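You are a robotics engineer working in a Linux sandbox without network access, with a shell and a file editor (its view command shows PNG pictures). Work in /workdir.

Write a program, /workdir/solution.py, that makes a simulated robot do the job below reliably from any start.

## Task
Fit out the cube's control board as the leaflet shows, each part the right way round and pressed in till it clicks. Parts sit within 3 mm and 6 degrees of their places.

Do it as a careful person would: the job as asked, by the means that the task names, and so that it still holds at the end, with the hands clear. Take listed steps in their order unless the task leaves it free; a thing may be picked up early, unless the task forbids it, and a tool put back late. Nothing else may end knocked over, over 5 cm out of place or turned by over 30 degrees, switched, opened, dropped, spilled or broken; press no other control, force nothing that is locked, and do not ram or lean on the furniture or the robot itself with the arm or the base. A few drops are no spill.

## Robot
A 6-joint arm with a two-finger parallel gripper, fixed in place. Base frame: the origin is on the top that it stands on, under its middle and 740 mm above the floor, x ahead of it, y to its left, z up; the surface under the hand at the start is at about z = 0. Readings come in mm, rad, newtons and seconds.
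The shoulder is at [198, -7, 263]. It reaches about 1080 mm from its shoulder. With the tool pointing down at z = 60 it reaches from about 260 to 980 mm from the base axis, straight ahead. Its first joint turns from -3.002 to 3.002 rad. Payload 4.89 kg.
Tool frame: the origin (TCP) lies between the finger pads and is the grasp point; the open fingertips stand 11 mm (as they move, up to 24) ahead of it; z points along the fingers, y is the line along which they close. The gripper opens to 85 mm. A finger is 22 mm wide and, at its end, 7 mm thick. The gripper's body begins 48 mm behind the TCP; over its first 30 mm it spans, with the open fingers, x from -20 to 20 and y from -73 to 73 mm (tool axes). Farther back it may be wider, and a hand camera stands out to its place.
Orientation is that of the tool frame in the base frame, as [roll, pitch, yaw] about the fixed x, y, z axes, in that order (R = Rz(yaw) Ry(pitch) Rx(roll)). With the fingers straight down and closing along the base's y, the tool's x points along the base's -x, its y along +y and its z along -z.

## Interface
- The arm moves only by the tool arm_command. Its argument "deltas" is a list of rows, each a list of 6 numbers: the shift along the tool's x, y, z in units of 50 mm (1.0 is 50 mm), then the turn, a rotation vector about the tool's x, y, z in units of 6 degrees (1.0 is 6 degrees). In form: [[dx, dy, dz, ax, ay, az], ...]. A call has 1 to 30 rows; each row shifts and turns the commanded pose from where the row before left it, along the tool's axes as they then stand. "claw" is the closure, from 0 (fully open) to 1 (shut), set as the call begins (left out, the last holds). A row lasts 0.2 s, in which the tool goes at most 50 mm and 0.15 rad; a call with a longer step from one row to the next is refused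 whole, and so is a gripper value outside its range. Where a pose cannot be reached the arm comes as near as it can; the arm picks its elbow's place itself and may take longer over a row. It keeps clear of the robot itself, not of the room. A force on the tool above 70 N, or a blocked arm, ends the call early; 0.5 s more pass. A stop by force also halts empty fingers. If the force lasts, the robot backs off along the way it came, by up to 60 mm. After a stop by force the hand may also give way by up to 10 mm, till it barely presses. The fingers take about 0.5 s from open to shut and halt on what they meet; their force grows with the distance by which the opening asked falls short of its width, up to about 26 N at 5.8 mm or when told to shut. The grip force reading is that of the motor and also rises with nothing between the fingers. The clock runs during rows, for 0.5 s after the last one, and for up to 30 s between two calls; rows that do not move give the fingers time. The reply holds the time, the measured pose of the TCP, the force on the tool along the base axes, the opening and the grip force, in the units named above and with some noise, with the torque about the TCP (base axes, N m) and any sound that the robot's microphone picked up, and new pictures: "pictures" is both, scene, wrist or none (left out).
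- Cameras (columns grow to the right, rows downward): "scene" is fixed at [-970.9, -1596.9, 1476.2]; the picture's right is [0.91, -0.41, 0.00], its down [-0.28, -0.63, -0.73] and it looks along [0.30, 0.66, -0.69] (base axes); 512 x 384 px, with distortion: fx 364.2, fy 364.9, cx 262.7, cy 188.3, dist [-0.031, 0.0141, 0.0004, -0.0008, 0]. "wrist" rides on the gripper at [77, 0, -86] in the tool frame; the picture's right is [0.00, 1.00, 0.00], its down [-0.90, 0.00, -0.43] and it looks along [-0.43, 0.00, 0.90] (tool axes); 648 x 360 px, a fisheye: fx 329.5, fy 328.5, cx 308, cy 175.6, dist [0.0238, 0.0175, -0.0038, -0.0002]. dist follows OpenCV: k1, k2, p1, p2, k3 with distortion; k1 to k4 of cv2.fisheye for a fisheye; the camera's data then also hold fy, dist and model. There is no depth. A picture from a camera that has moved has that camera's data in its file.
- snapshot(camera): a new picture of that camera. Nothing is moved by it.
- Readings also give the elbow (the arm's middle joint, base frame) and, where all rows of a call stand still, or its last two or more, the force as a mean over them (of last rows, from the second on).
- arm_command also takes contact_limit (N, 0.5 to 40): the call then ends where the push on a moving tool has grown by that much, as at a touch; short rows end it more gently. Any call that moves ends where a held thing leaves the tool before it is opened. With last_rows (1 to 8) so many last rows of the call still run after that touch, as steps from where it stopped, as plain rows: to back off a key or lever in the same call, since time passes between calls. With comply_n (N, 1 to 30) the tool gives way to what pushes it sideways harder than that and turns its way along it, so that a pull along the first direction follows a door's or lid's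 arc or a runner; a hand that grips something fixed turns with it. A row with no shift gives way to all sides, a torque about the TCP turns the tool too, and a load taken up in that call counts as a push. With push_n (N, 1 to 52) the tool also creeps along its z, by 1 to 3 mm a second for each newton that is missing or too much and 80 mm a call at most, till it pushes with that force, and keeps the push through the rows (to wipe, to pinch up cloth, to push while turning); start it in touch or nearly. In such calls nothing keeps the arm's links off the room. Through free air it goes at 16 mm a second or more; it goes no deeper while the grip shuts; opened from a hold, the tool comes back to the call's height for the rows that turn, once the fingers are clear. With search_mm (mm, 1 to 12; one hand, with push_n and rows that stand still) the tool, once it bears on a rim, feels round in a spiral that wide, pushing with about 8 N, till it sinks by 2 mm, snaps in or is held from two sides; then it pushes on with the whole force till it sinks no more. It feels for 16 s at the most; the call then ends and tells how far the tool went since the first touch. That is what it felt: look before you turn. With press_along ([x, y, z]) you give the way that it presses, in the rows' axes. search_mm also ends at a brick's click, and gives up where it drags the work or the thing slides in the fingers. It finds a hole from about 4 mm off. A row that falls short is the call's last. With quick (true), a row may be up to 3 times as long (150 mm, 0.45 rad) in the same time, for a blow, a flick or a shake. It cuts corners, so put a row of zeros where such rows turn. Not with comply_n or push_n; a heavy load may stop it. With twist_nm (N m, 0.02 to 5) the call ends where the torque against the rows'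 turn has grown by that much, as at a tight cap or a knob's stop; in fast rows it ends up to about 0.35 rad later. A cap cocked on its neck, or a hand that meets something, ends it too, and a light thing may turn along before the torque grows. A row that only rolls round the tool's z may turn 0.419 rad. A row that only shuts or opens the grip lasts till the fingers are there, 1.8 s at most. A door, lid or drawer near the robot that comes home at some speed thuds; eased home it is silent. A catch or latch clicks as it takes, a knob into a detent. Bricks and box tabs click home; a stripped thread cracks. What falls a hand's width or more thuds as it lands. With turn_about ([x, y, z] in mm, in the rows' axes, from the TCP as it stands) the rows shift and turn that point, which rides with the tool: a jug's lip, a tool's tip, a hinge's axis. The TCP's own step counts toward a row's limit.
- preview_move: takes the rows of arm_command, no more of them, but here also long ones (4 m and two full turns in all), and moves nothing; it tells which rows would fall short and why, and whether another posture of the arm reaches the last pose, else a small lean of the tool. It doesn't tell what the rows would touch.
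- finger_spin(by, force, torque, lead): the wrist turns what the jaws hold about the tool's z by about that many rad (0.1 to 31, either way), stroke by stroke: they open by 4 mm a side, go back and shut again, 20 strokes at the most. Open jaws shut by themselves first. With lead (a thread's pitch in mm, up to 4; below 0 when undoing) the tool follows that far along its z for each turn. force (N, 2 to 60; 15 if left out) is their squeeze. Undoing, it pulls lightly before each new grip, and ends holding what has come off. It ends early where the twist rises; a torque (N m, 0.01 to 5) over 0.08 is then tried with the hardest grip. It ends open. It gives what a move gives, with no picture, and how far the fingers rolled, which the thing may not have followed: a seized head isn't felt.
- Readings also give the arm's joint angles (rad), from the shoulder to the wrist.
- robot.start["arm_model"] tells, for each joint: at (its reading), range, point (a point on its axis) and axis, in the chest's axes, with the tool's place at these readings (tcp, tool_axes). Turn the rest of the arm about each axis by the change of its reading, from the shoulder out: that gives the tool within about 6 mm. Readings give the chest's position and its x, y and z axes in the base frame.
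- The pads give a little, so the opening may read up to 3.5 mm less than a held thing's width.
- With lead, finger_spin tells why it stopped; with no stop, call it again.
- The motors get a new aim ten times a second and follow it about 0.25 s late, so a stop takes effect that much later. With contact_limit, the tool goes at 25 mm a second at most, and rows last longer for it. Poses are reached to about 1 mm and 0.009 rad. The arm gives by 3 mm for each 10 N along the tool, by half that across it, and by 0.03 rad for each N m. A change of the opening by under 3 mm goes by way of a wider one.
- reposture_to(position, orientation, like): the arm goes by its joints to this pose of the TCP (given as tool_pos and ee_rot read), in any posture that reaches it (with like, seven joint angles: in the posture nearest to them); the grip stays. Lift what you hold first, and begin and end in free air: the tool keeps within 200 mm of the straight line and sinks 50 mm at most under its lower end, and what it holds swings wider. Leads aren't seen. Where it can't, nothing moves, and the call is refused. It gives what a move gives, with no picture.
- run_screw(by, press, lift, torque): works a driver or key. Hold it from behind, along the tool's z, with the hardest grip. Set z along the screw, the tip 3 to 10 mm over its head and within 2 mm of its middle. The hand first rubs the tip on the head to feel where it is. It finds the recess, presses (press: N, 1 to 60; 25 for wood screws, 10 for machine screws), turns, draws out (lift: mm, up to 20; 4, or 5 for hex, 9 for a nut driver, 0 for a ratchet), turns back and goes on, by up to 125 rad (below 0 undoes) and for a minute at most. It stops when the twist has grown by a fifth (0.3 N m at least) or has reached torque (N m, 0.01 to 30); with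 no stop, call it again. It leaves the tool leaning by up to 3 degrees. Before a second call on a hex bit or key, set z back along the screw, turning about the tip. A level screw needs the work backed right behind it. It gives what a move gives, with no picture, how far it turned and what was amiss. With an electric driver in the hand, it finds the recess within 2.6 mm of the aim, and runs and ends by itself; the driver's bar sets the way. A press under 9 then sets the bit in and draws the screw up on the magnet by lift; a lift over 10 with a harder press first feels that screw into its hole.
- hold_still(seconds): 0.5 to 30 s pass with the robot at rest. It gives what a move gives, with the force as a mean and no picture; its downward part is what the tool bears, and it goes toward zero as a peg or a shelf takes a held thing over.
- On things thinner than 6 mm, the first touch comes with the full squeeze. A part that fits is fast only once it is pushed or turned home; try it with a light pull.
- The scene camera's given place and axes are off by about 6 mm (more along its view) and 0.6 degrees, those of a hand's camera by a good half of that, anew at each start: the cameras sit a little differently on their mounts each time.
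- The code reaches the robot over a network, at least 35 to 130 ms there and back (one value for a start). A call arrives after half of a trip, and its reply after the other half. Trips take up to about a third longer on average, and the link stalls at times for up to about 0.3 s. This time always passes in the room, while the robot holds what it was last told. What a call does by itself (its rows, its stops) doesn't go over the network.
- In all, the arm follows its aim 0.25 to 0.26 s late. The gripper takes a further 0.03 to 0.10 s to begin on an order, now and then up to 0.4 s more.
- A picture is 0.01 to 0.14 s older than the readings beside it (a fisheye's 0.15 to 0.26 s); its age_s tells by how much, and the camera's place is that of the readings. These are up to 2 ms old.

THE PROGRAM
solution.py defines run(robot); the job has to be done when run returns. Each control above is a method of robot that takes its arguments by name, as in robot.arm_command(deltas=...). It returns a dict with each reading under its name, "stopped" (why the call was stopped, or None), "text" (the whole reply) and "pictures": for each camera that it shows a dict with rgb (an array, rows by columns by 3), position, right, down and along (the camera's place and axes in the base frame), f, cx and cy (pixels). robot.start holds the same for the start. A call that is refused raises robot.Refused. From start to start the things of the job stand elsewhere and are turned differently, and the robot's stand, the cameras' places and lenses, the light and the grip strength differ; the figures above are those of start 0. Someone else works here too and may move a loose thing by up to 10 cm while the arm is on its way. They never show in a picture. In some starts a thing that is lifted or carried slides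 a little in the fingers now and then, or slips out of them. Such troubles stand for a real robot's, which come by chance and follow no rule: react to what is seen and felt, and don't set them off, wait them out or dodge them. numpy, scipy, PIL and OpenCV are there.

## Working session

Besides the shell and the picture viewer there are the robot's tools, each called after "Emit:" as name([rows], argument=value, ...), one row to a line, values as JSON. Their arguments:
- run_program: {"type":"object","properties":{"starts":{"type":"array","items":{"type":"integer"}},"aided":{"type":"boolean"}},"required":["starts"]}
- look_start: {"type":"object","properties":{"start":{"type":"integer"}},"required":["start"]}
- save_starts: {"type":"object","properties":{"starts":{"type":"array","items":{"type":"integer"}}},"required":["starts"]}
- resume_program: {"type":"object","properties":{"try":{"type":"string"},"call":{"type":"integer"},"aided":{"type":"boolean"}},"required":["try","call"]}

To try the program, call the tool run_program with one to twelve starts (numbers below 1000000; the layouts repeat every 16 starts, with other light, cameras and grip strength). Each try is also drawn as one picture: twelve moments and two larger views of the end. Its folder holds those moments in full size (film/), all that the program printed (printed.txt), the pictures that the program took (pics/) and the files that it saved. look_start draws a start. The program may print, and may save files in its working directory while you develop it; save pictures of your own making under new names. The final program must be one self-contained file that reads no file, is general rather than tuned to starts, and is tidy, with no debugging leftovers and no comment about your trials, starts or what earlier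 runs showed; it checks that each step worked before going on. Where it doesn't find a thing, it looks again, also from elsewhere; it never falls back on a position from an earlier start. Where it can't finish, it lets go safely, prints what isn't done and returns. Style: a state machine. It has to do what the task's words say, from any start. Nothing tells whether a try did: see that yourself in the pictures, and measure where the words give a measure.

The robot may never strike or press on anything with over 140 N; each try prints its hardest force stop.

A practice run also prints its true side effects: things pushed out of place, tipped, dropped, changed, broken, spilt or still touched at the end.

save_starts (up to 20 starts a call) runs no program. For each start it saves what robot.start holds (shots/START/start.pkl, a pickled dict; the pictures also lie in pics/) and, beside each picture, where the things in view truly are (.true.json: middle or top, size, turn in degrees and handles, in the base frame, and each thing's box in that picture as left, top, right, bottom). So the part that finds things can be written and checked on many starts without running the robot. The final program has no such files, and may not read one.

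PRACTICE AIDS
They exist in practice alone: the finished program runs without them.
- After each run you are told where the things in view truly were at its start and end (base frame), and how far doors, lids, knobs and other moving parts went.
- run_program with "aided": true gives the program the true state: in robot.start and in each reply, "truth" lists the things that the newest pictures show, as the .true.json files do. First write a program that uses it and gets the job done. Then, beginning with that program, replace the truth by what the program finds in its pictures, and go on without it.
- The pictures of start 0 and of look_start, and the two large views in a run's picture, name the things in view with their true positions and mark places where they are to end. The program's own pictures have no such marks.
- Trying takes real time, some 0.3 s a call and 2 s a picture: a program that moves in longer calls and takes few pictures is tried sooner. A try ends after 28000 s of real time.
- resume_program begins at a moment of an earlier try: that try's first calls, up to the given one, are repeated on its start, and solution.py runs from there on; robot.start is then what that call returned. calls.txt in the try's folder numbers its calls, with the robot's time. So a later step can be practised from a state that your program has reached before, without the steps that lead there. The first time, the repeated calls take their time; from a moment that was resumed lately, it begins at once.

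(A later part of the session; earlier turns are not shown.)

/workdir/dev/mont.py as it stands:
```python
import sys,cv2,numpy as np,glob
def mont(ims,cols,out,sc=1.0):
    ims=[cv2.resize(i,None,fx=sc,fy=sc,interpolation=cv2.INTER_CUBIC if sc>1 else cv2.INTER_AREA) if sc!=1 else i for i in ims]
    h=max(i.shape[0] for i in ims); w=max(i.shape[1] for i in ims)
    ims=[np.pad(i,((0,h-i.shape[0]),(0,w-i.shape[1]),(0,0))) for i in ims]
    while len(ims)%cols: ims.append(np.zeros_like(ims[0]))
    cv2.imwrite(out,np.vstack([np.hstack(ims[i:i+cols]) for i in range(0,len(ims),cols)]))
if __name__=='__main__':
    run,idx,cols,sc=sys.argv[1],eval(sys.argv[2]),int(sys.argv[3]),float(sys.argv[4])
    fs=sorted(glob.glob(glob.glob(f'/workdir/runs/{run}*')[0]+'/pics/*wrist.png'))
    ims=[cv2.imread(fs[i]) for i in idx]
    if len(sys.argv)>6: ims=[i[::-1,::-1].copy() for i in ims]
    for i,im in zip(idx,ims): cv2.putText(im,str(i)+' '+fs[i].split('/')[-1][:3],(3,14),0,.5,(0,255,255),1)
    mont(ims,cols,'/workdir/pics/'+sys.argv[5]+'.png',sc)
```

View /workdir/pics/a.png

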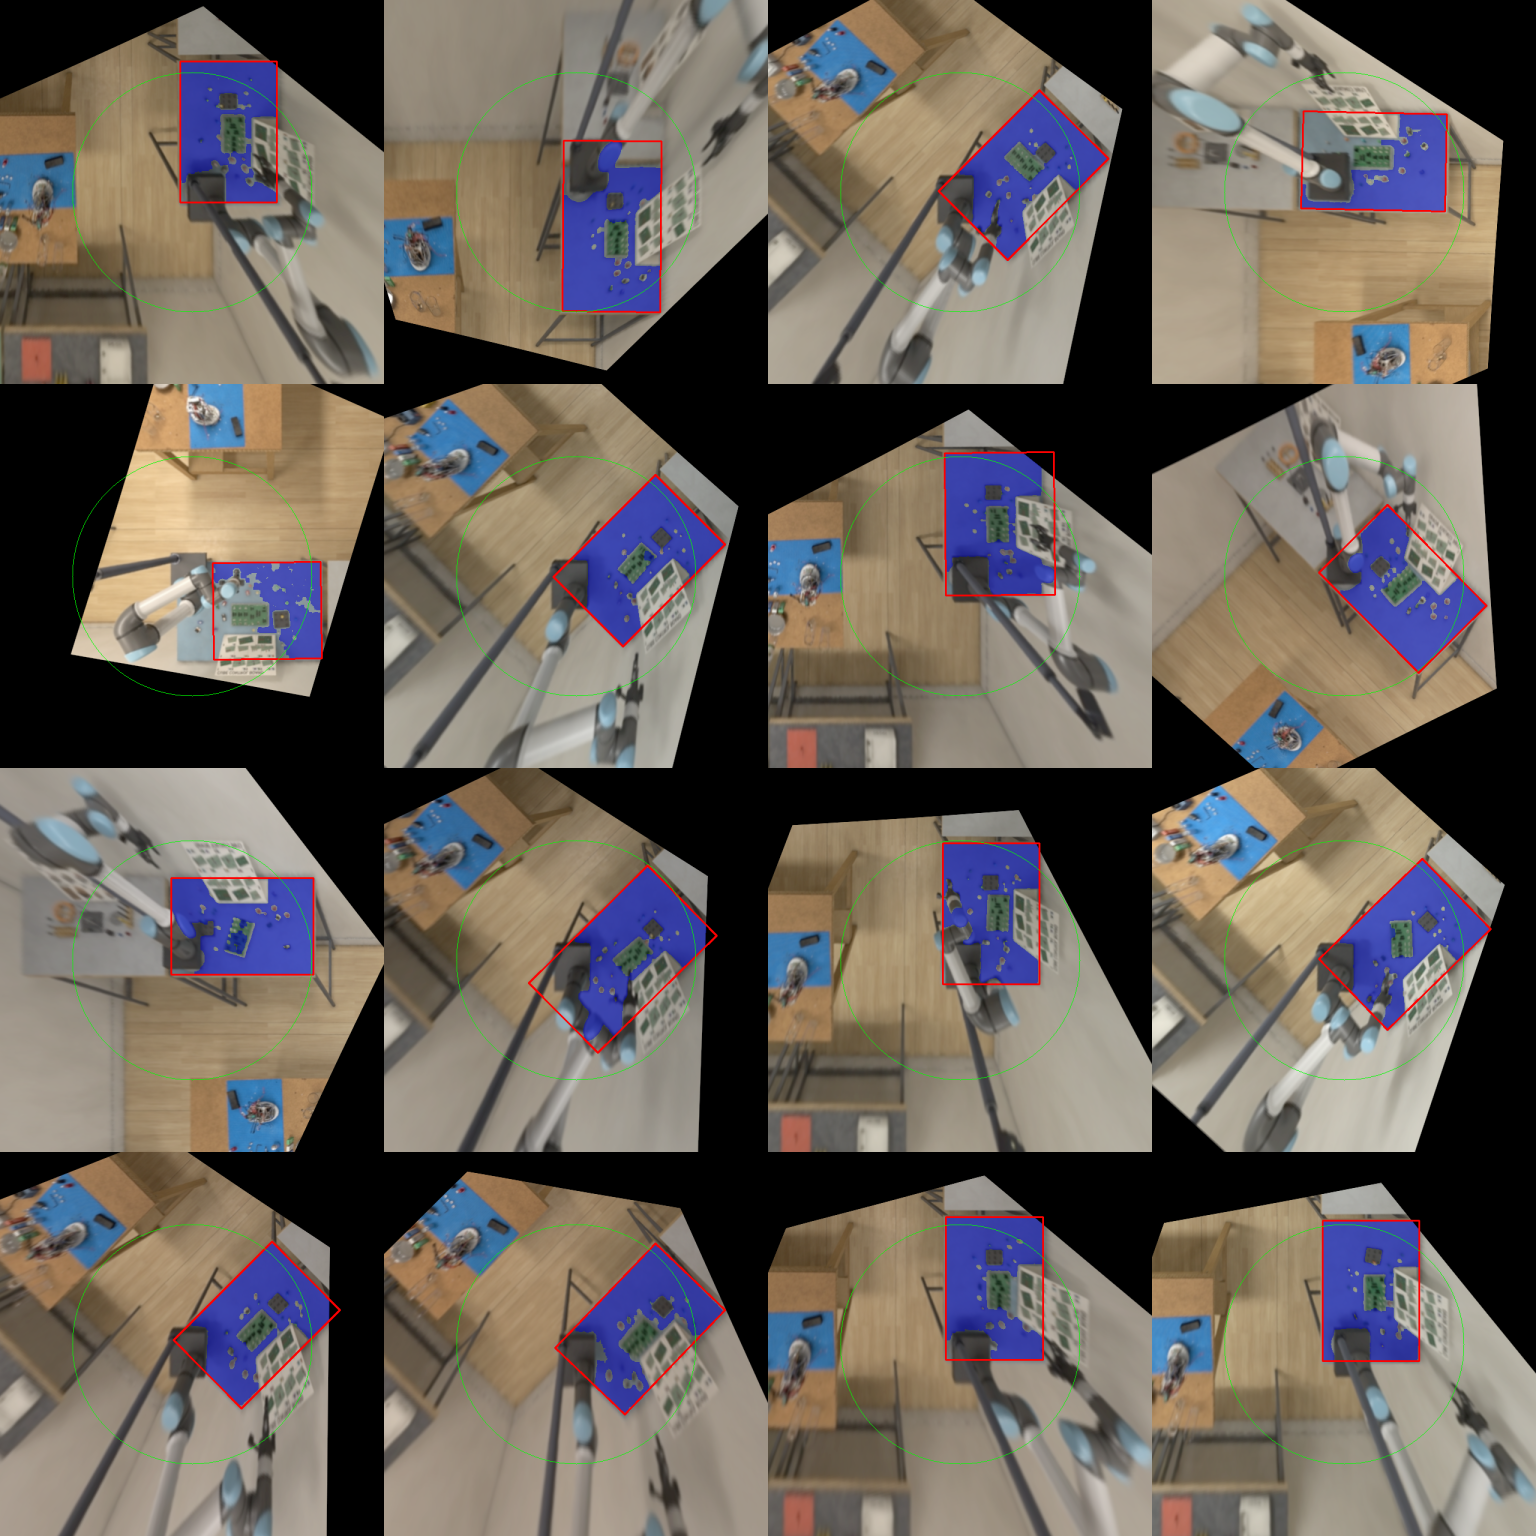

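```bash
cd /workdir; ls dev runs; cat dev/cam0.py; cat dev/layouts.py
```

```text
dev:
ba0.py
cal0.npy
cam0.py
crop.py
dims1.py
layouts.py
lib0.py
mont.py
o1.py
showlog.py
tab0.py
vis0.py

runs:
002_start1
003_start0
004_start0
005_start0
006_start0
007_start0
007_start1
007_start2
007_start3
007_start4
007_start5
007_start6
007_start7
008_start10
008_start11
008_start12
008_start13
008_start14
008_start15
008_start8
008_start9
import numpy as np,pickle,cv2,glob
from scipy.spatial.transform import Rotation as Rot
from mont import mont
def load(run): return pickle.load(open(glob.glob(f'/workdir/runs/{run}*')[0]+'/log.pkl','rb'))
def proj(w,P):
    c=(np.atleast_2d(P)-w['position'])@np.c_[w['right'],w['down'],w['along']]
    r=np.hypot(c[:,0],c[:,1]); t=np.arctan2(r,c[:,2]); k=w['dist']; t2=t*t
    s=t*(1+t2*(k[0]+t2*(k[1]+t2*(k[2]+t2*k[3]))))/np.maximum(r,1e-9)
    return np.c_[w['cx']+w['f']*s*c[:,0],w['cy']+w['fy']*s*c[:,1]]
def gam(im,g=.65): return (255*(im/255.)**g).astype(np.uint8)
from cam0 import *; from tab0 import find_table
import json,collections
SH={'control board':'board','black processor module':'cpu','green regulator module':'regulator','purple gyro module':'gyro','blue radio module':'radio','white display module':'display','red driver module':'driver','yellow fuse':'fuse','green terminal block':'green','orange terminal block':'orange','teal relay':'relay','grey knob':'knob','leaflet':'leaflet','connector holder':'holder'}
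if __name__=='__main__':
  ALL={}; ims=[]; kinds=collections.Counter()
  for s in range(16):
    L=load(f'00[78]_start{s}/'); th={}
    for o in L:
        for t in o.get('truth',[]): th[(t['name'],tuple(t['centre']))]=dict(t,name=SH.get(t['name'],t['name']))
    T=ALL[s]=list(th.values())
    im=np.full((520,520,3),255,np.uint8); _,c,ang=find_table(L[0]['pictures']['scene']); k=.36
    px=lambda p:np.round((np.array(p)[...,:2]-c)*(k,-k)+260).astype(int)
    def rect(c,sz,a,col): cv2.polylines(im,[px(cv2.boxPoints((tuple(c[:2]),tuple(sz[:2]),a)))],True,col,1)
    rect(c,(1200,800),ang,(200,100,0)); rect((0,0),(320,320),0,(0,0,0)); cv2.circle(im,px((-110,-130)),8,(0,0,0),-1); cv2.circle(im,px((60,0)),20,(0,0,0))
    for t in T:
        col=(0,0,255) if t['tilt']>20 else (0,120,0)
        rect(t['centre'],t['size'],t['yaw'],col); cv2.putText(im,t['name'][:3],px(t['centre'])+(4,-4),0,.35,col)
        if t['tilt']>20 or t['name']=='board':
            a=np.radians(t['yaw']+(-90 if t['tilt']>20 else 90)); cv2.line(im,px(t['centre']),px(np.array(t['centre'][:2])+60*np.array([np.cos(a),np.sin(a)])),col)
        kinds[(t['name'],t['tilt'],tuple(t['foot_top_z']))]+=1
    cv2.putText(im,f'{s} n={len(T)}',(3,16),0,.6,(0,0,0)); ims.append(im)
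  json.dump(ALL,open('truth.json','w')); mont(ims,4,'../pics/a.png')
  print(sorted(kinds.items()))
```

```bash
cd /workdir; cat dev/lib0.py; cat dev/tab0.py; cat solution.py | tail -70
```

```text
import numpy as np, pickle, time
from scipy.spatial.transform import Rotation as Rot
def Rz(a): return Rot.from_euler('z',a,degrees=True).as_matrix()
def Ry(a): return Rot.from_euler('y',a,degrees=True).as_matrix()
def Rx(a): return Rot.from_euler('x',a,degrees=True).as_matrix()
DOWN=np.diag([-1.,1,-1])
CAMP=np.array([77.,0,-86]); CAMA=np.array([-0.43,0,0.903])
class Arm:
    def __init__(s,robot):
        s.r=robot; s.log=[]; s.take(robot.start); s.cp=s.p.copy(); s.cR=s.R.copy()
    def take(s,o):
        s.o=o; s.p=np.array(o['tool_pos'],float); s.R=Rot.from_euler('xyz',o['ee_rot']).as_matrix(); s.log.append(o); return o
    def rows(s,p,R,step=45,astep=0.14):
        p=np.array(p,float)
        rv=Rot.from_matrix(s.cR.T@R).as_rotvec()
        n=int(max(1,np.ceil(np.linalg.norm(p-s.cp)/step),np.ceil(np.linalg.norm(rv)/astep)))
        out=[]
        for i in range(n):
            Ri=s.cR@Rot.from_rotvec(rv*i/n).as_matrix()
            out.append(list(Ri.T@(p-s.cp)/n/50)+list(np.degrees(rv/n)/6))
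        s.cp=p.copy(); s.cR=R.copy()
        return out
    def go(s,p,R=None,step=45,still=0,sync=True,**k):
        if R is None: R=s.cR
        if sync: s.cp=s.p.copy(); s.cR=s.R.copy()
        rows=s.rows(p,R,step)+[[0]*6]*still
        while len(rows)>30:
            s.take(s.r.arm_command(deltas=rows[:30])); rows=rows[30:]
        o=s.take(s.r.arm_command(deltas=rows,**k))
        print(len(s.log)-1,'t',o['t'],'aim',np.round(p,1),'err',np.round(s.p-p,2),np.round(np.degrees(Rot.from_matrix(s.R@R.T).as_rotvec()),2),'F',o['ft_force'],'w',o['grip_width'],o['grasp_force'],o['stopped'],o.get('sound',''))
        return o
    def look(s,pt,R,d,**k):
        p=np.array(pt,float)-R@(CAMP+CAMA*d)
        return s.go(p,R,still=2,pictures='wrist',**k)
    def save(s): pickle.dump(s.log,open('log.pkl','wb'))
S0=np.array([60.,0,263]); L1,L2,D4,D5,D6=425.,392.,134.,100.,242.
Z=np.array([0,0,1.])
def ik(p,R):
    W=p-D6*R[:,2]-S0; r=np.hypot(W[0],W[1])
    if r<D4+20: return None
    q1=np.arctan2(W[1],W[0])-np.arcsin(D4/r)
    u=np.array([np.cos(q1),np.sin(q1),0]); n=np.array([-u[1],u[0],0])
    a=np.cross(n,R[:,2]); a/=np.linalg.norm(a)
    q5=np.arccos(n@R[:,2])
    P=W+D5*a; x,z=P@u,P[2]
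    c=(x*x+z*z-L1*L1-L2*L2)/(2*L1*L2)
    if abs(c)>1: return None
    q3=np.arccos(c); q2=np.arctan2(x,z)-np.arctan2(L2*np.sin(q3),L1+L2*c)
    q4=q2+q3-np.arctan2(a[2],-a@u)
    q6=np.arctan2(np.cross(a,R[:,0])@R[:,2],a@R[:,0])
    return np.array([q1,q2,q3,q4,q5,q6])
def fk(q):
    u=np.array([np.cos(q[0]),np.sin(q[0]),0]); n=np.array([-u[1],u[0],0])
    E=S0+L1*(np.sin(q[1])*u+np.cos(q[1])*Z); P=E+L2*(np.sin(q[1]+q[2])*u+np.cos(q[1]+q[2])*Z)
    t=q[1]+q[2]-q[3]; a=-np.cos(t)*u+np.sin(t)*Z
    z=np.cos(q[4])*n+np.sin(q[4])*np.cross(a,n)
    x=np.cos(q[5])*a+np.sin(q[5])*np.cross(z,a)
    return P+D4*n-D5*a+D6*z,np.c_[x,np.cross(z,x),z]
def leaf_clear(p,R,c,yaw):
    pts=[(p,30),(p-60*R[:,2],75),(p+R@CAMP,30),(p-130*R[:,2],45),(p-190*R[:,2],45),(p-250*R[:,2],70)]
    q=ik(p,R)
    if q is None or abs(q[5])>3.0 or q[2]>2.8: return -1
    n=np.array([-np.sin(q[0]),np.cos(q[0]),0]); a=np.cross(n,R[:,2]); a/=np.linalg.norm(a)
    W=p-D6*R[:,2]; pts+=[(W+100*a,70),(W+100*a-134*n,70)]
    m=1e9
    for x,r in pts:
        l=Rz(-yaw)@(x-np.array([c[0],c[1],0]))
        d=max(abs(l[0])-210,l[1]-97,l[2]-265,-(l[1]+97)*0.82+l[2]*0.574)
        m=min(m,d-r)
    return m
def goto(a,p,R,**k):
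    p=np.array(p,float)
    a.cp=a.p.copy(); a.cR=a.R.copy()
    h=max(p[2],a.p[2],110)
    p0=np.r_[a.p[:2],h]; p1=np.r_[p[:2],h]
    rows=a.rows(p0,a.R)
    q0,q1=ik(p0,a.R),ik(p1,R)
    n=int(np.ceil(max(np.linalg.norm(p1-p0)/40,abs(q1-q0).max()/0.11,1)))
    for i in range(1,n+1): rows+=a.rows(*fk(q0+(q1-q0)*i/n))
    rows+=a.rows(p,R)+[[0]*6]*2
    while len(rows)>30:
        a.take(a.r.arm_command(deltas=rows[:30])); rows=rows[30:]
    o=a.take(a.r.arm_command(deltas=rows,**k))
    print(len(a.log)-1,'t',o['t'],'aim',np.round(p,1),'err',np.round(a.p-p,2),np.round(np.degrees(Rot.from_matrix(a.R@R.T).as_rotvec()),2),'F',o['ft_force'],o['stopped'])
    return o
def view(a,pt,yaw,tilt,d,up=0):
    R=Rz(yaw)@Ry(-tilt)@DOWN
    ray=Ry(up)@CAMA
    p=np.array(pt,float)-R@(CAMP+ray*d)
    if leaf_clear(p,R,a.leaf[:2],a.leaf[2])<10: return False
    goto(a,p,R,pictures='wrist'); a.o['tag']=(tuple(pt),yaw,tilt); return True
STD={'stopped','text','t','tool_pos','ee_rot','ft_force','torque','grip_width','grasp_force','joint angles','elbow',"joints allow a turn about the tool's z of",'chest position','chest axes','truth','pictures','mean force'}
def cmd(a,tag,rows,**k):
    o=a.take(a.r.arm_command(deltas=[list(map(float,r)) for r in rows],**k))
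    extra=[l for l in o['text'].split('\n') if l.split(':')[0] not in STD]
    print(len(a.log)-1,tag,o['t'],o['tool_pos'],np.round(np.degrees(o['ee_rot']),2),'F',o.get('mean force',o['ft_force']),'T',o['torque'],'w',o['grip_width'],o['grasp_force'],o['stopped'] or '',extra or '')
    return o
ZERO=[[0]*6]
def shift(a,d,n=1): return [list(a.R.T@np.array(d,float)/50/n)+[0,0,0]]*n
def to(a,p,R,step=45):
    a.cp=a.p.copy(); a.cR=a.R.copy(); return a.rows(p,R,step)
def claw(w): return float(np.clip(1-w/85,0,1))
import numpy as np, cv2
def sproj(w,P):
    c=(P-w['position'])@np.c_[w['right'],w['down'],w['along']]
    x,y=c[...,0]/np.maximum(c[...,2],1),c[...,1]/np.maximum(c[...,2],1); r=x*x+y*y; k=w['dist']; s=1+r*(k[0]+r*(k[1]+r*k[4]))
    return np.stack([w['cx']+w['f']*(x*s+2*k[2]*x*y+k[3]*(r+2*x*x)),w['cy']+w['fy']*(y*s+k[2]*(r+2*y*y)+2*k[3]*x*y)],-1)
def find_table(w):
    g=np.arange(-1600,1600,5.); X,Y=np.meshgrid(g,g)
    im=cv2.remap(cv2.GaussianBlur(w['rgb'],(0,0),.8),sproj(w,np.dstack([X,Y,0*X])).astype(np.float32),None,cv2.INTER_LINEAR)
    f=im.astype(np.float32)+3; br=np.log(f[...,2]/f[...,0])
    m=((br>.17)&(br<1.0)&(f[...,1]>f[...,0])).astype(np.uint8)
    m=cv2.morphologyEx(m,cv2.MORPH_OPEN,np.ones((5,5)))
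    n,lab=cv2.connectedComponents(m); sc=np.bincount(lab.ravel(),(np.hypot(X-200,Y)<800).ravel()); sc[0]=0
    m=lab==sc.argmax()
    return im,m,cv2.minAreaRect(np.c_[X[m],Y[m]].astype(np.float32))
def fit_rect(score,g,size,ring,angles):
    st=g[1]-g[0]; c=(len(g)-1)/2; best=(-1e9,)
    k=tuple(int(s/st)|1 for s in size); k2=tuple(a+2*int(ring/st) for a in k)
    for a in angles:
        M=cv2.getRotationMatrix2D((c,c),a,1); r=cv2.warpAffine(score,M,score.shape)
        f=2*cv2.boxFilter(r,-1,k,normalize=False,borderType=0)-cv2.boxFilter(r,-1,k2,normalize=False,borderType=0)
        _,v,_,at=cv2.minMaxLoc(f)
        if v>best[0]: best=(v,g[0]+st*(cv2.invertAffineTransform(M)@(*at,1)),a)
    return best
def find_table(w):
    g=np.arange(-1600,1601,8.); X,Y=np.meshgrid(g,g)
    im=cv2.remap(cv2.GaussianBlur(w['rgb'],(0,0),.8),sproj(w,np.dstack([X,Y,0*X])).astype(np.float32),None,cv2.INTER_LINEAR)
    f=im.astype(np.float32)+3; br=np.log(f[...,2]/f[...,0])
    sc=np.clip((br-.04)/.14,0,1)*(br<1.1)*(f[...,1]>f[...,0])
    return fit_rect(sc,g,(1200,800),60,np.arange(0,180,1.))
    o=a.take(a.r.arm_command(deltas=rows,**k))
    print(len(a.log)-1,'t',o['t'],'aim',np.round(p,1),'err',np.round(a.p-p,2),np.round(np.degrees(Rot.from_matrix(a.R@R.T).as_rotvec()),2),'F',o['ft_force'],o['stopped'])
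    return o
def view(a,pt,yaw,tilt,d,up=0):
    R=Rz(yaw)@Ry(-tilt)@DOWN
    ray=Ry(up)@CAMA
    p=np.array(pt,float)-R@(CAMP+ray*d)
    if leaf_clear(p,R,a.leaf[:2],a.leaf[2])<10: return False
    goto(a,p,R,pictures='wrist'); a.o['tag']=(tuple(pt),yaw,tilt); return True
STD={'stopped','text','t','tool_pos','ee_rot','ft_force','torque','grip_width','grasp_force','joint angles','elbow',"joints allow a turn about the tool's z of",'chest position','chest axes','truth','pictures','mean force'}
def cmd(a,tag,rows,**k):
    o=a.take(a.r.arm_command(deltas=[list(map(float,r)) for r in rows],**k))
    extra=[l for l in o['text'].split('\n') if l.split(':')[0] not in STD]
    print(len(a.log)-1,tag,o['t'],o['tool_pos'],np.round(np.degrees(o['ee_rot']),2),'F',o.get('mean force',o['ft_force']),'T',o['torque'],'w',o['grip_width'],o['grasp_force'],o['stopped'] or '',extra or '')
    return o
ZERO=[[0]*6]
def shift(a,d,n=1): return [list(a.R.T@np.array(d,float)/50/n)+[0,0,0]]*n
def to(a,p,R,step=45):
    a.cp=a.p.copy(); a.cR=a.R.copy(); return a.rows(p,R,step)
def claw(w): return float(np.clip(1-w/85,0,1))
import numpy as np, cv2
def sproj(w,P):
    c=(P-w['position'])@np.c_[w['right'],w['down'],w['along']]
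    x,y=c[...,0]/np.maximum(c[...,2],1),c[...,1]/np.maximum(c[...,2],1); r=x*x+y*y; k=w['dist']; s=1+r*(k[0]+r*(k[1]+r*k[4]))
    return np.stack([w['cx']+w['f']*(x*s+2*k[2]*x*y+k[3]*(r+2*x*x)),w['cy']+w['fy']*(y*s+k[2]*(r+2*y*y)+2*k[3]*x*y)],-1)
def find_table(w):
    g=np.arange(-1600,1600,5.); X,Y=np.meshgrid(g,g)
    im=cv2.remap(cv2.GaussianBlur(w['rgb'],(0,0),.8),sproj(w,np.dstack([X,Y,0*X])).astype(np.float32),None,cv2.INTER_LINEAR)
    f=im.astype(np.float32)+3; br=np.log(f[...,2]/f[...,0])
    m=((br>.17)&(br<1.0)&(f[...,1]>f[...,0])).astype(np.uint8)
    m=cv2.morphologyEx(m,cv2.MORPH_OPEN,np.ones((5,5)))
    n,lab=cv2.connectedComponents(m); sc=np.bincount(lab.ravel(),(np.hypot(X-200,Y)<800).ravel()); sc[0]=0
    m=lab==sc.argmax()
    return im,m,cv2.minAreaRect(np.c_[X[m],Y[m]].astype(np.float32))
def fit_rect(score,g,size,ring,angles):
    st=g[1]-g[0]; c=(len(g)-1)/2; best=(-1e9,)
    k=tuple(int(s/st)|1 for s in size); k2=tuple(a+2*int(ring/st) for a in k)
    for a in angles:
        M=cv2.getRotationMatrix2D((c,c),a,1); r=cv2.warpAffine(score,M,score.shape)
        f=2*cv2.boxFilter(r,-1,k,normalize=False,borderType=0)-cv2.boxFilter(r,-1,k2,normalize=False,borderType=0)
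        _,v,_,at=cv2.minMaxLoc(f)
        if v>best[0]: best=(v,g[0]+st*(cv2.invertAffineTransform(M)@(*at,1)),a)
    return best
def find_table(w):
    g=np.arange(-1600,1601,8.); X,Y=np.meshgrid(g,g)
    im=cv2.remap(cv2.GaussianBlur(w['rgb'],(0,0),.8),sproj(w,np.dstack([X,Y,0*X])).astype(np.float32),None,cv2.INTER_LINEAR)
    f=im.astype(np.float32)+3; br=np.log(f[...,2]/f[...,0])
    sc=np.clip((br-.04)/.14,0,1)*(br<1.1)*(f[...,1]>f[...,0])
    return fit_rect(sc,g,(1200,800),60,np.arange(0,180,1.))
import builtins
def print(*a,**k): pass
def run(robot):
    a=Arm(robot)
    _,c,ang=find_table(robot.start['pictures']['scene'])
    c=np.r_[c,0]; T=Rz(ang)
    if T[:,1]@c<0: ang+=180; T=Rz(ang)
    for x,y in ((-370,170),(0,120),(370,170),(370,-190),(0,-190),(-370,-190)):
        pt=c+T@(x,y,0); best=None
        for yaw in range(0,360,15):
            for tilt in (-30,-18,-5,10):
                R=Rz(ang+yaw)@Ry(-tilt)@DOWN; ray=R@Ry(8)@CAMA
                p=pt+ray*440/ray[2]-R@CAMP; q=ik(p,R)
                if q is None or q[0]<-1.7 or q[0]>1.6 or not .4<q[2]<2.5 or abs(q[5])>2.9 or q[1]<-.6 or (T.T@(p-c))[1]>300: continue
                cost=abs(np.cos(np.radians(yaw)))+abs(tilt+18)/25+.1*abs(q[5]-a.o['joint angles'][6])
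                if best is None or cost<best[0]: best=(cost,p,R)
        if best:
            goto(a,best[1],best[2],pictures='wrist')
            if np.linalg.norm(a.p-best[1])>5: builtins.print('short',x,y)
        else: builtins.print('none',x,y)
    a.save()
```

```bash
cd /workdir/dev; sed -i "s|^def load(run).*|def load(run): return pickle.load(open((glob.glob(f'/workdir/runs/{run}') or glob.glob(f'/workdir/runs/{run}*'))[0]+'/log.pkl','rb'))|" cam0.py; sed -i "s|00\[78\]_start{s}/|00[78]_start{s}|" layouts.py; python layouts.py; cat vis0.py; cat ba0.py
```

```text
[(('board', 0, (0.0, 38.0)), 16), (('cpu', 0, (0.0, 15.0)), 16), (('display', 0, (0.0, 15.0)), 16), (('driver', 0, (0.0, 25.0)), 48), (('fuse', 86, (-1.0, 6.0)), 44), (('fuse', 86, (9.0, 16.0)), 3), (('fuse', 109, (10.0, 22.0)), 1), (('green', 0, (0.0, 24.0)), 20), (('green', 0, (10.0, 34.0)), 1), (('green', 90, (0.0, 14.0)), 27), (('gyro', 0, (0.0, 14.0)), 16), (('holder', 0, (0.0, 17.0)), 5), (('knob', 0, (0.0, 16.0)), 27), (('leaflet', 0, (0.0, 265.0)), 4), (('orange', 0, (11.0, 35.0)), 1), (('orange', 90, (0.0, 14.0)), 15), (('radio', 0, (0.0, 15.0)), 16), (('regulator', 0, (0.0, 22.0)), 16), (('relay', 0, (0.0, 26.0)), 14), (('relay', 0, (10.0, 36.0)), 1)]
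import numpy as np, cv2
from scipy.spatial.transform import Rotation as Rot
from ba0 import corr,proj,load,mont,gam
F32=np.float32
def unit(v): return v/np.linalg.norm(v)
def box(m,x,y,z0,z1,sx,sy): return (m,False,(x-sx/2,y-sy/2,z0),(x+sx/2,y+sy/2,z1))
def cyl(m,x,y,z0,z1,d): return (m,True,(x-d/2,y-d/2,z0),(x+d/2,y+d/2,z1))
CORN=np.array([[i,j,k] for i in (0,1) for j in (0,1) for k in (0,1)])
class Model:
    def __init__(s,solids):
        s.mat=[p[0] for p in solids]; s.round=[p[1] for p in solids]
        s.lo=np.array([p[2] for p in solids],float); s.hi=np.array([p[3] for p in solids],float)
        s.corners=s.lo[:,None]+CORN*(s.hi-s.lo)[:,None]
class Patch:
    def __init__(s,w,c,r,step):
        s.o=w['position']; d=np.linalg.norm(c-s.o); a=(c-s.o)/d
        rt=unit(np.cross(-w['down']+.3*w['right'],a)); s.B=np.array([rt,np.cross(a,rt),a])
        s.n=n=int(2*r/step); s.F=d/step; s.g=((np.arange(n)-(n-1)/2)/s.F).astype(F32); s.step=step
        rays=a+s.g[None,:,None]*s.B[0]+s.g[:,None,None]*s.B[1]
        uv=proj(w,s.o+rays.reshape(-1,3)).reshape(n,n,2).astype(F32)
        s.im=cv2.remap(w['rgb'].astype(F32),uv,None,cv2.INTER_CUBIC,borderMode=cv2.BORDER_REPLICATE)
        m=np.ones((360,648),F32); m[222:,:198]=0; m[222:,410:]=0
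        s.valid=cv2.remap(m,uv,None,cv2.INTER_NEAREST); s.sig=max(.8,.85*s.F/330)
def render(m,R,t,p):
    o=R.T@(p.o-t); A=(p.B@R).astype(F32)
    d=A[2][:,None,None]+A[0][:,None,None]*p.g[None,None,:]+A[1][:,None,None]*p.g[None,:,None]
    d[d==0]=1e-9; inv=1/d
    c=(m.corners-o)@A.T; uv=c[...,:2]/c[...,2:]*p.F+(p.n-1)/2
    a=np.clip(uv.min(1),0,p.n).astype(int); b=np.clip(uv.max(1)+2,0,p.n).astype(int)
    lab=np.full((p.n,p.n),3*len(m.mat),np.intp); dep=np.full((p.n,p.n),1e4,F32)
    lo=(m.lo-o).astype(F32)[:,:,None,None]; hi=(m.hi-o).astype(F32)[:,:,None,None]
    for i in range(len(m.mat)):
        sl=np.s_[...,a[i,1]:b[i,1],a[i,0]:b[i,0]]
        t1=lo[i]*inv[sl]; t2=hi[i]*inv[sl]; tn=np.minimum(t1,t2); tf=np.maximum(t1,t2)
        if m.round[i]:
            cx,cy=((lo[i]+hi[i])/2).ravel()[:2]; r=(m.hi[i,0]-m.lo[i,0])/2; dx,dy=d[sl][:2]
            q=dx*dx+dy*dy; side=dx*cy-dy*cx; h=r*r*q-side*side; h=np.sign(h)*np.sqrt(abs(h))/q; mid=(dx*cx+dy*cy)/q
            tn[0]=mid-h; tn[1]=np.where(side>0,tn[0],0); tf[0]=tf[1]=mid+h
        near=tn.max(0); hit=(near<tf.min(0))&(near<dep[sl])
        np.copyto(dep[sl],near,where=hit); np.copyto(lab[sl],3*i+np.where(tn[2]==near,2,tn[1]==near),where=hit)
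    return lab,dep
def blur(a,s): return cv2.GaussianBlur(a,(0,0),s)
def paint(m,lab,p):
    N=3*len(m.mat); fg=(lab<N)
    w=(blur(fg.astype(F32),p.sig)<.03)*p.valid+1e-5
    bg=blur(p.im*w[...,None],1.3/p.step)/blur(w,1.3/p.step)[...,None]
    n=np.bincount(lab.ravel(),p.valid.ravel(),N+1)[:,None]
    mean=lambda a: np.stack([np.bincount(lab.ravel(),(a[...,k]*p.valid).ravel(),N+1) for k in range(3)],1)/np.maximum(n,1)
    col=mean(p.im)
    for _ in range(3): col=np.clip(col+mean(p.im-blur(np.where(fg[...,None],col.astype(F32)[lab],bg),p.sig)),0,290)
    return col.astype(F32),bg
def pred(m,lab,col,bg,p): return blur(np.where((lab<3*len(m.mat))[...,None],col[lab],bg),p.sig)
def overlay(m,R,t,p,size=320):
    lab,_=render(m,R,t,p); im=gam(np.clip(p.im,0,255))[...,::-1].copy()
    e=(lab!=np.roll(lab,1,0))|(lab!=np.roll(lab,1,1)); im[e]=im[e]//2+np.array((127,0,127),np.uint8)
    return cv2.resize(im,(size,size),interpolation=cv2.INTER_AREA)
def fitdims(fn,P,patches,its=6,h=.2,prior=.02):
    keys=list(P); x=np.array([P[k] for k in keys],float); x0=x.copy()
    for it in range(its):
        H=np.zeros((len(x),len(x))); g=np.zeros(len(x))
        for p in patches:
            sig=p.sig; im=p.im
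            m,R,t=fn(**dict(zip(keys,x))); lab,_=render(m,R,t,p); col,bg=paint(m,lab,p)
            ex=(.6 if it<its//2 else .1)/p.step
            pr=blur(pred(m,lab,col,bg,p),ex); r=blur(p.im,ex)-pr
            G=blur((np.gradient(pr,axis=0)**2+np.gradient(pr,axis=1)**2).sum(2),3*p.sig)/p.step**2
            w=np.sqrt(p.valid/(G+15**2)/(1+(r*r).sum(2)/(G*.5+200)))[...,None]*p.step
            J=[]
            for k in range(len(x)):
                o=[]
                for sg in (1,-1):
                    y=x.copy(); y[k]+=sg*h; m,R,t=fn(**dict(zip(keys,y))); l=render(m,R,t,p)[0]; o.append(np.where((l<3*len(m.mat))[...,None],col[l],bg))
                J.append((blur(o[0]-o[1],np.hypot(ex,p.sig))*w/(2*h))[::2,::2].ravel())
            J=np.array(J); H+=4*J@J.T; g+=4*J@(r*w)[::2,::2].ravel()
        x+=np.clip(1.2*np.linalg.solve(H+np.eye(len(x))*(prior+.3),g-prior*(x-x0)),-1,1)
    P=dict(zip(keys,x)); print(' '.join(f'{k}={v:.2f}' for k,v in P.items())); return P
def pose(x,y,z,a,R0=np.eye(3),c=(0,0,0),k=3):
    R=Rot.from_euler('z',a*k,degrees=True).as_matrix()@R0
    return R,np.array([x,y,z])-R@np.array(c,float)
CAL0=np.array([0.48,-1.46,2.11,-0.77,-0.42,0.51,0.67,0.65,-2.43,-0.52,-0.15])
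from cam0 import *
from scipy.optimize import least_squares
def corr(w,c):
    w=dict(w); M=np.c_[w['right'],w['down'],w['along']]; U,_,V=np.linalg.svd(M); M=U@V
    w['position']=w['position']+M@c[:3]; M=M@Rot.from_rotvec(c[3:6]/100).as_matrix()
    w['right'],w['down'],w['along']=M.T
    if len(c)>6:
        w['f']=w['f']+c[6]; w['fy']=w['fy']+c[7]; w['cx']=w['cx']+c[8]; w['cy']=w['cy']+c[9]; w['dist']=w['dist']+np.array([c[10]/100,0,0,0])
    return w
def rays(w,uv):
    x=(uv[:,0]-w['cx'])/w['f']; y=(uv[:,1]-w['cy'])/w['fy']; d=np.hypot(x,y); t=d.copy(); k=w['dist']
    for _ in range(8):
        t2=t*t; t=d/(1+t2*(k[0]+t2*(k[1]+t2*(k[2]+t2*k[3]))))
    s=np.sin(t)/np.maximum(d,1e-9)
    return np.c_[x*s,y*s,np.cos(t)]@np.array([w['right'],w['down'],w['along']])
def b2w(x,y,z): return np.c_[300+y,-480-x,z+0*x]
def ortho(w,z,s=2.5):
    X,Y=np.meshgrid(np.arange(-160*s,160*s)/s,-np.arange(-100*s,100*s)/s)
    uv=proj(w,b2w(X.ravel(),Y.ravel(),z)).astype(np.float32).reshape(X.shape+(2,))
    m=np.ones((360,648),np.uint8); m[222:,:200]=0; m[222:,408:]=0; m[:4]=m[-4:]=0; m[:,:4]=m[:,-4:]=0
    return cv2.remap(w['rgb'],uv,None,cv2.INTER_CUBIC),cv2.remap(m,uv,None,cv2.INTER_NEAREST)
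if __name__=='__main__':
    L=load('004'); L3=load('003')
    O=[o for o in L[1:20] if 'wrist' in o['pictures']]+L3[12:19]
    W=[o['pictures']['wrist'] for o in O]
    c=np.zeros(11); z=14; s=2.5
    for it in range(3):
        I=[ortho(corr(w,c),z) for w in W]
        G=[cv2.cvtColor(i,cv2.COLOR_RGB2GRAY).astype(np.float32) for i,m in I]; G=[g-cv2.GaussianBlur(g,(0,0),4) for g in G]
        ref=len(W)-7
        im=I[ref][0].astype(int); ok=((im[...,1]>im[...,0]+12)&(im[...,1]>im[...,2]+12)).astype(np.uint8)
        dark=cv2.dilate((im.max(2)<25).astype(np.uint8),np.ones((29,29)))
        ok=cv2.erode(cv2.morphologyEx(ok,cv2.MORPH_CLOSE,np.ones((13,13))),np.ones((25,25)))*(1-dark)
        P=cv2.goodFeaturesToTrack(G[ref],120,.02,12,mask=ok,blockSize=9)[:,0].astype(int)
        obs=[]; h=10; r=22 if it==0 else 5
        for j,(u,v) in enumerate(P):
            T=G[ref][v-h:v+h+1,u-h:u+h+1]
            for i,g in enumerate(G):
                sl=np.s_[v-h-r:v+h+r+1,u-h-r:u+h+r+1]
                if g[sl].shape!=(2*(h+r)+1,)*2 or not I[i][1][sl].all(): continue
                C=cv2.matchTemplate(g[sl],T,cv2.TM_CCOEFF_NORMED); _,mx,_,(a,b)=cv2.minMaxLoc(C)
                if mx<.75 or min(a,b)<1 or max(a,b)>2*r-1: continue
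                da=(C[b,a-1]-C[b,a+1])/2/(C[b,a-1]+C[b,a+1]-2*mx); db=(C[b-1,a]-C[b+1,a])/2/(C[b-1,a]+C[b+1,a]-2*mx)
                x=(u+a+da-r)/s-160; y=100-(v+b+db-r)/s
                obs.append((j,i,*proj(corr(W[i],c),b2w(np.array([x]),np.array([y]),z))[0]))
        obs=np.array(obs); J=obs[:,0].astype(int); V=obs[:,1].astype(int)
        def res(p):
            X=np.zeros((len(obs),2))
            for i,w in enumerate(W):
                w=corr(w,p[1:]); d=rays(w,obs[V==i,2:]); X[V==i]=w['position'][:2]+d[:,:2]*((p[0]-w['position'][2])/d[:,2:])
            n=np.maximum(np.bincount(J),1); m=np.c_[np.bincount(J,X[:,0])/n,np.bincount(J,X[:,1])/n]
            return (X-m[J]).ravel()
        for n in (11,6):
            f=least_squares(res,np.r_[z,c[:n]],loss='soft_l1',f_scale=.2); print(it,len(obs),np.round(f.x,2),np.median(abs(f.fun))*1.48)
        z=f.x[0]; c=np.r_[f.x[1:],np.zeros(5)]
    e=f.fun.reshape(-1,2)
    for i in range(len(W)): print(i,(V==i).sum(),np.round(np.median(e[V==i],0),2),np.round(e[V==i].std(0),2))
    np.save('cal0.npy',f.x)
```

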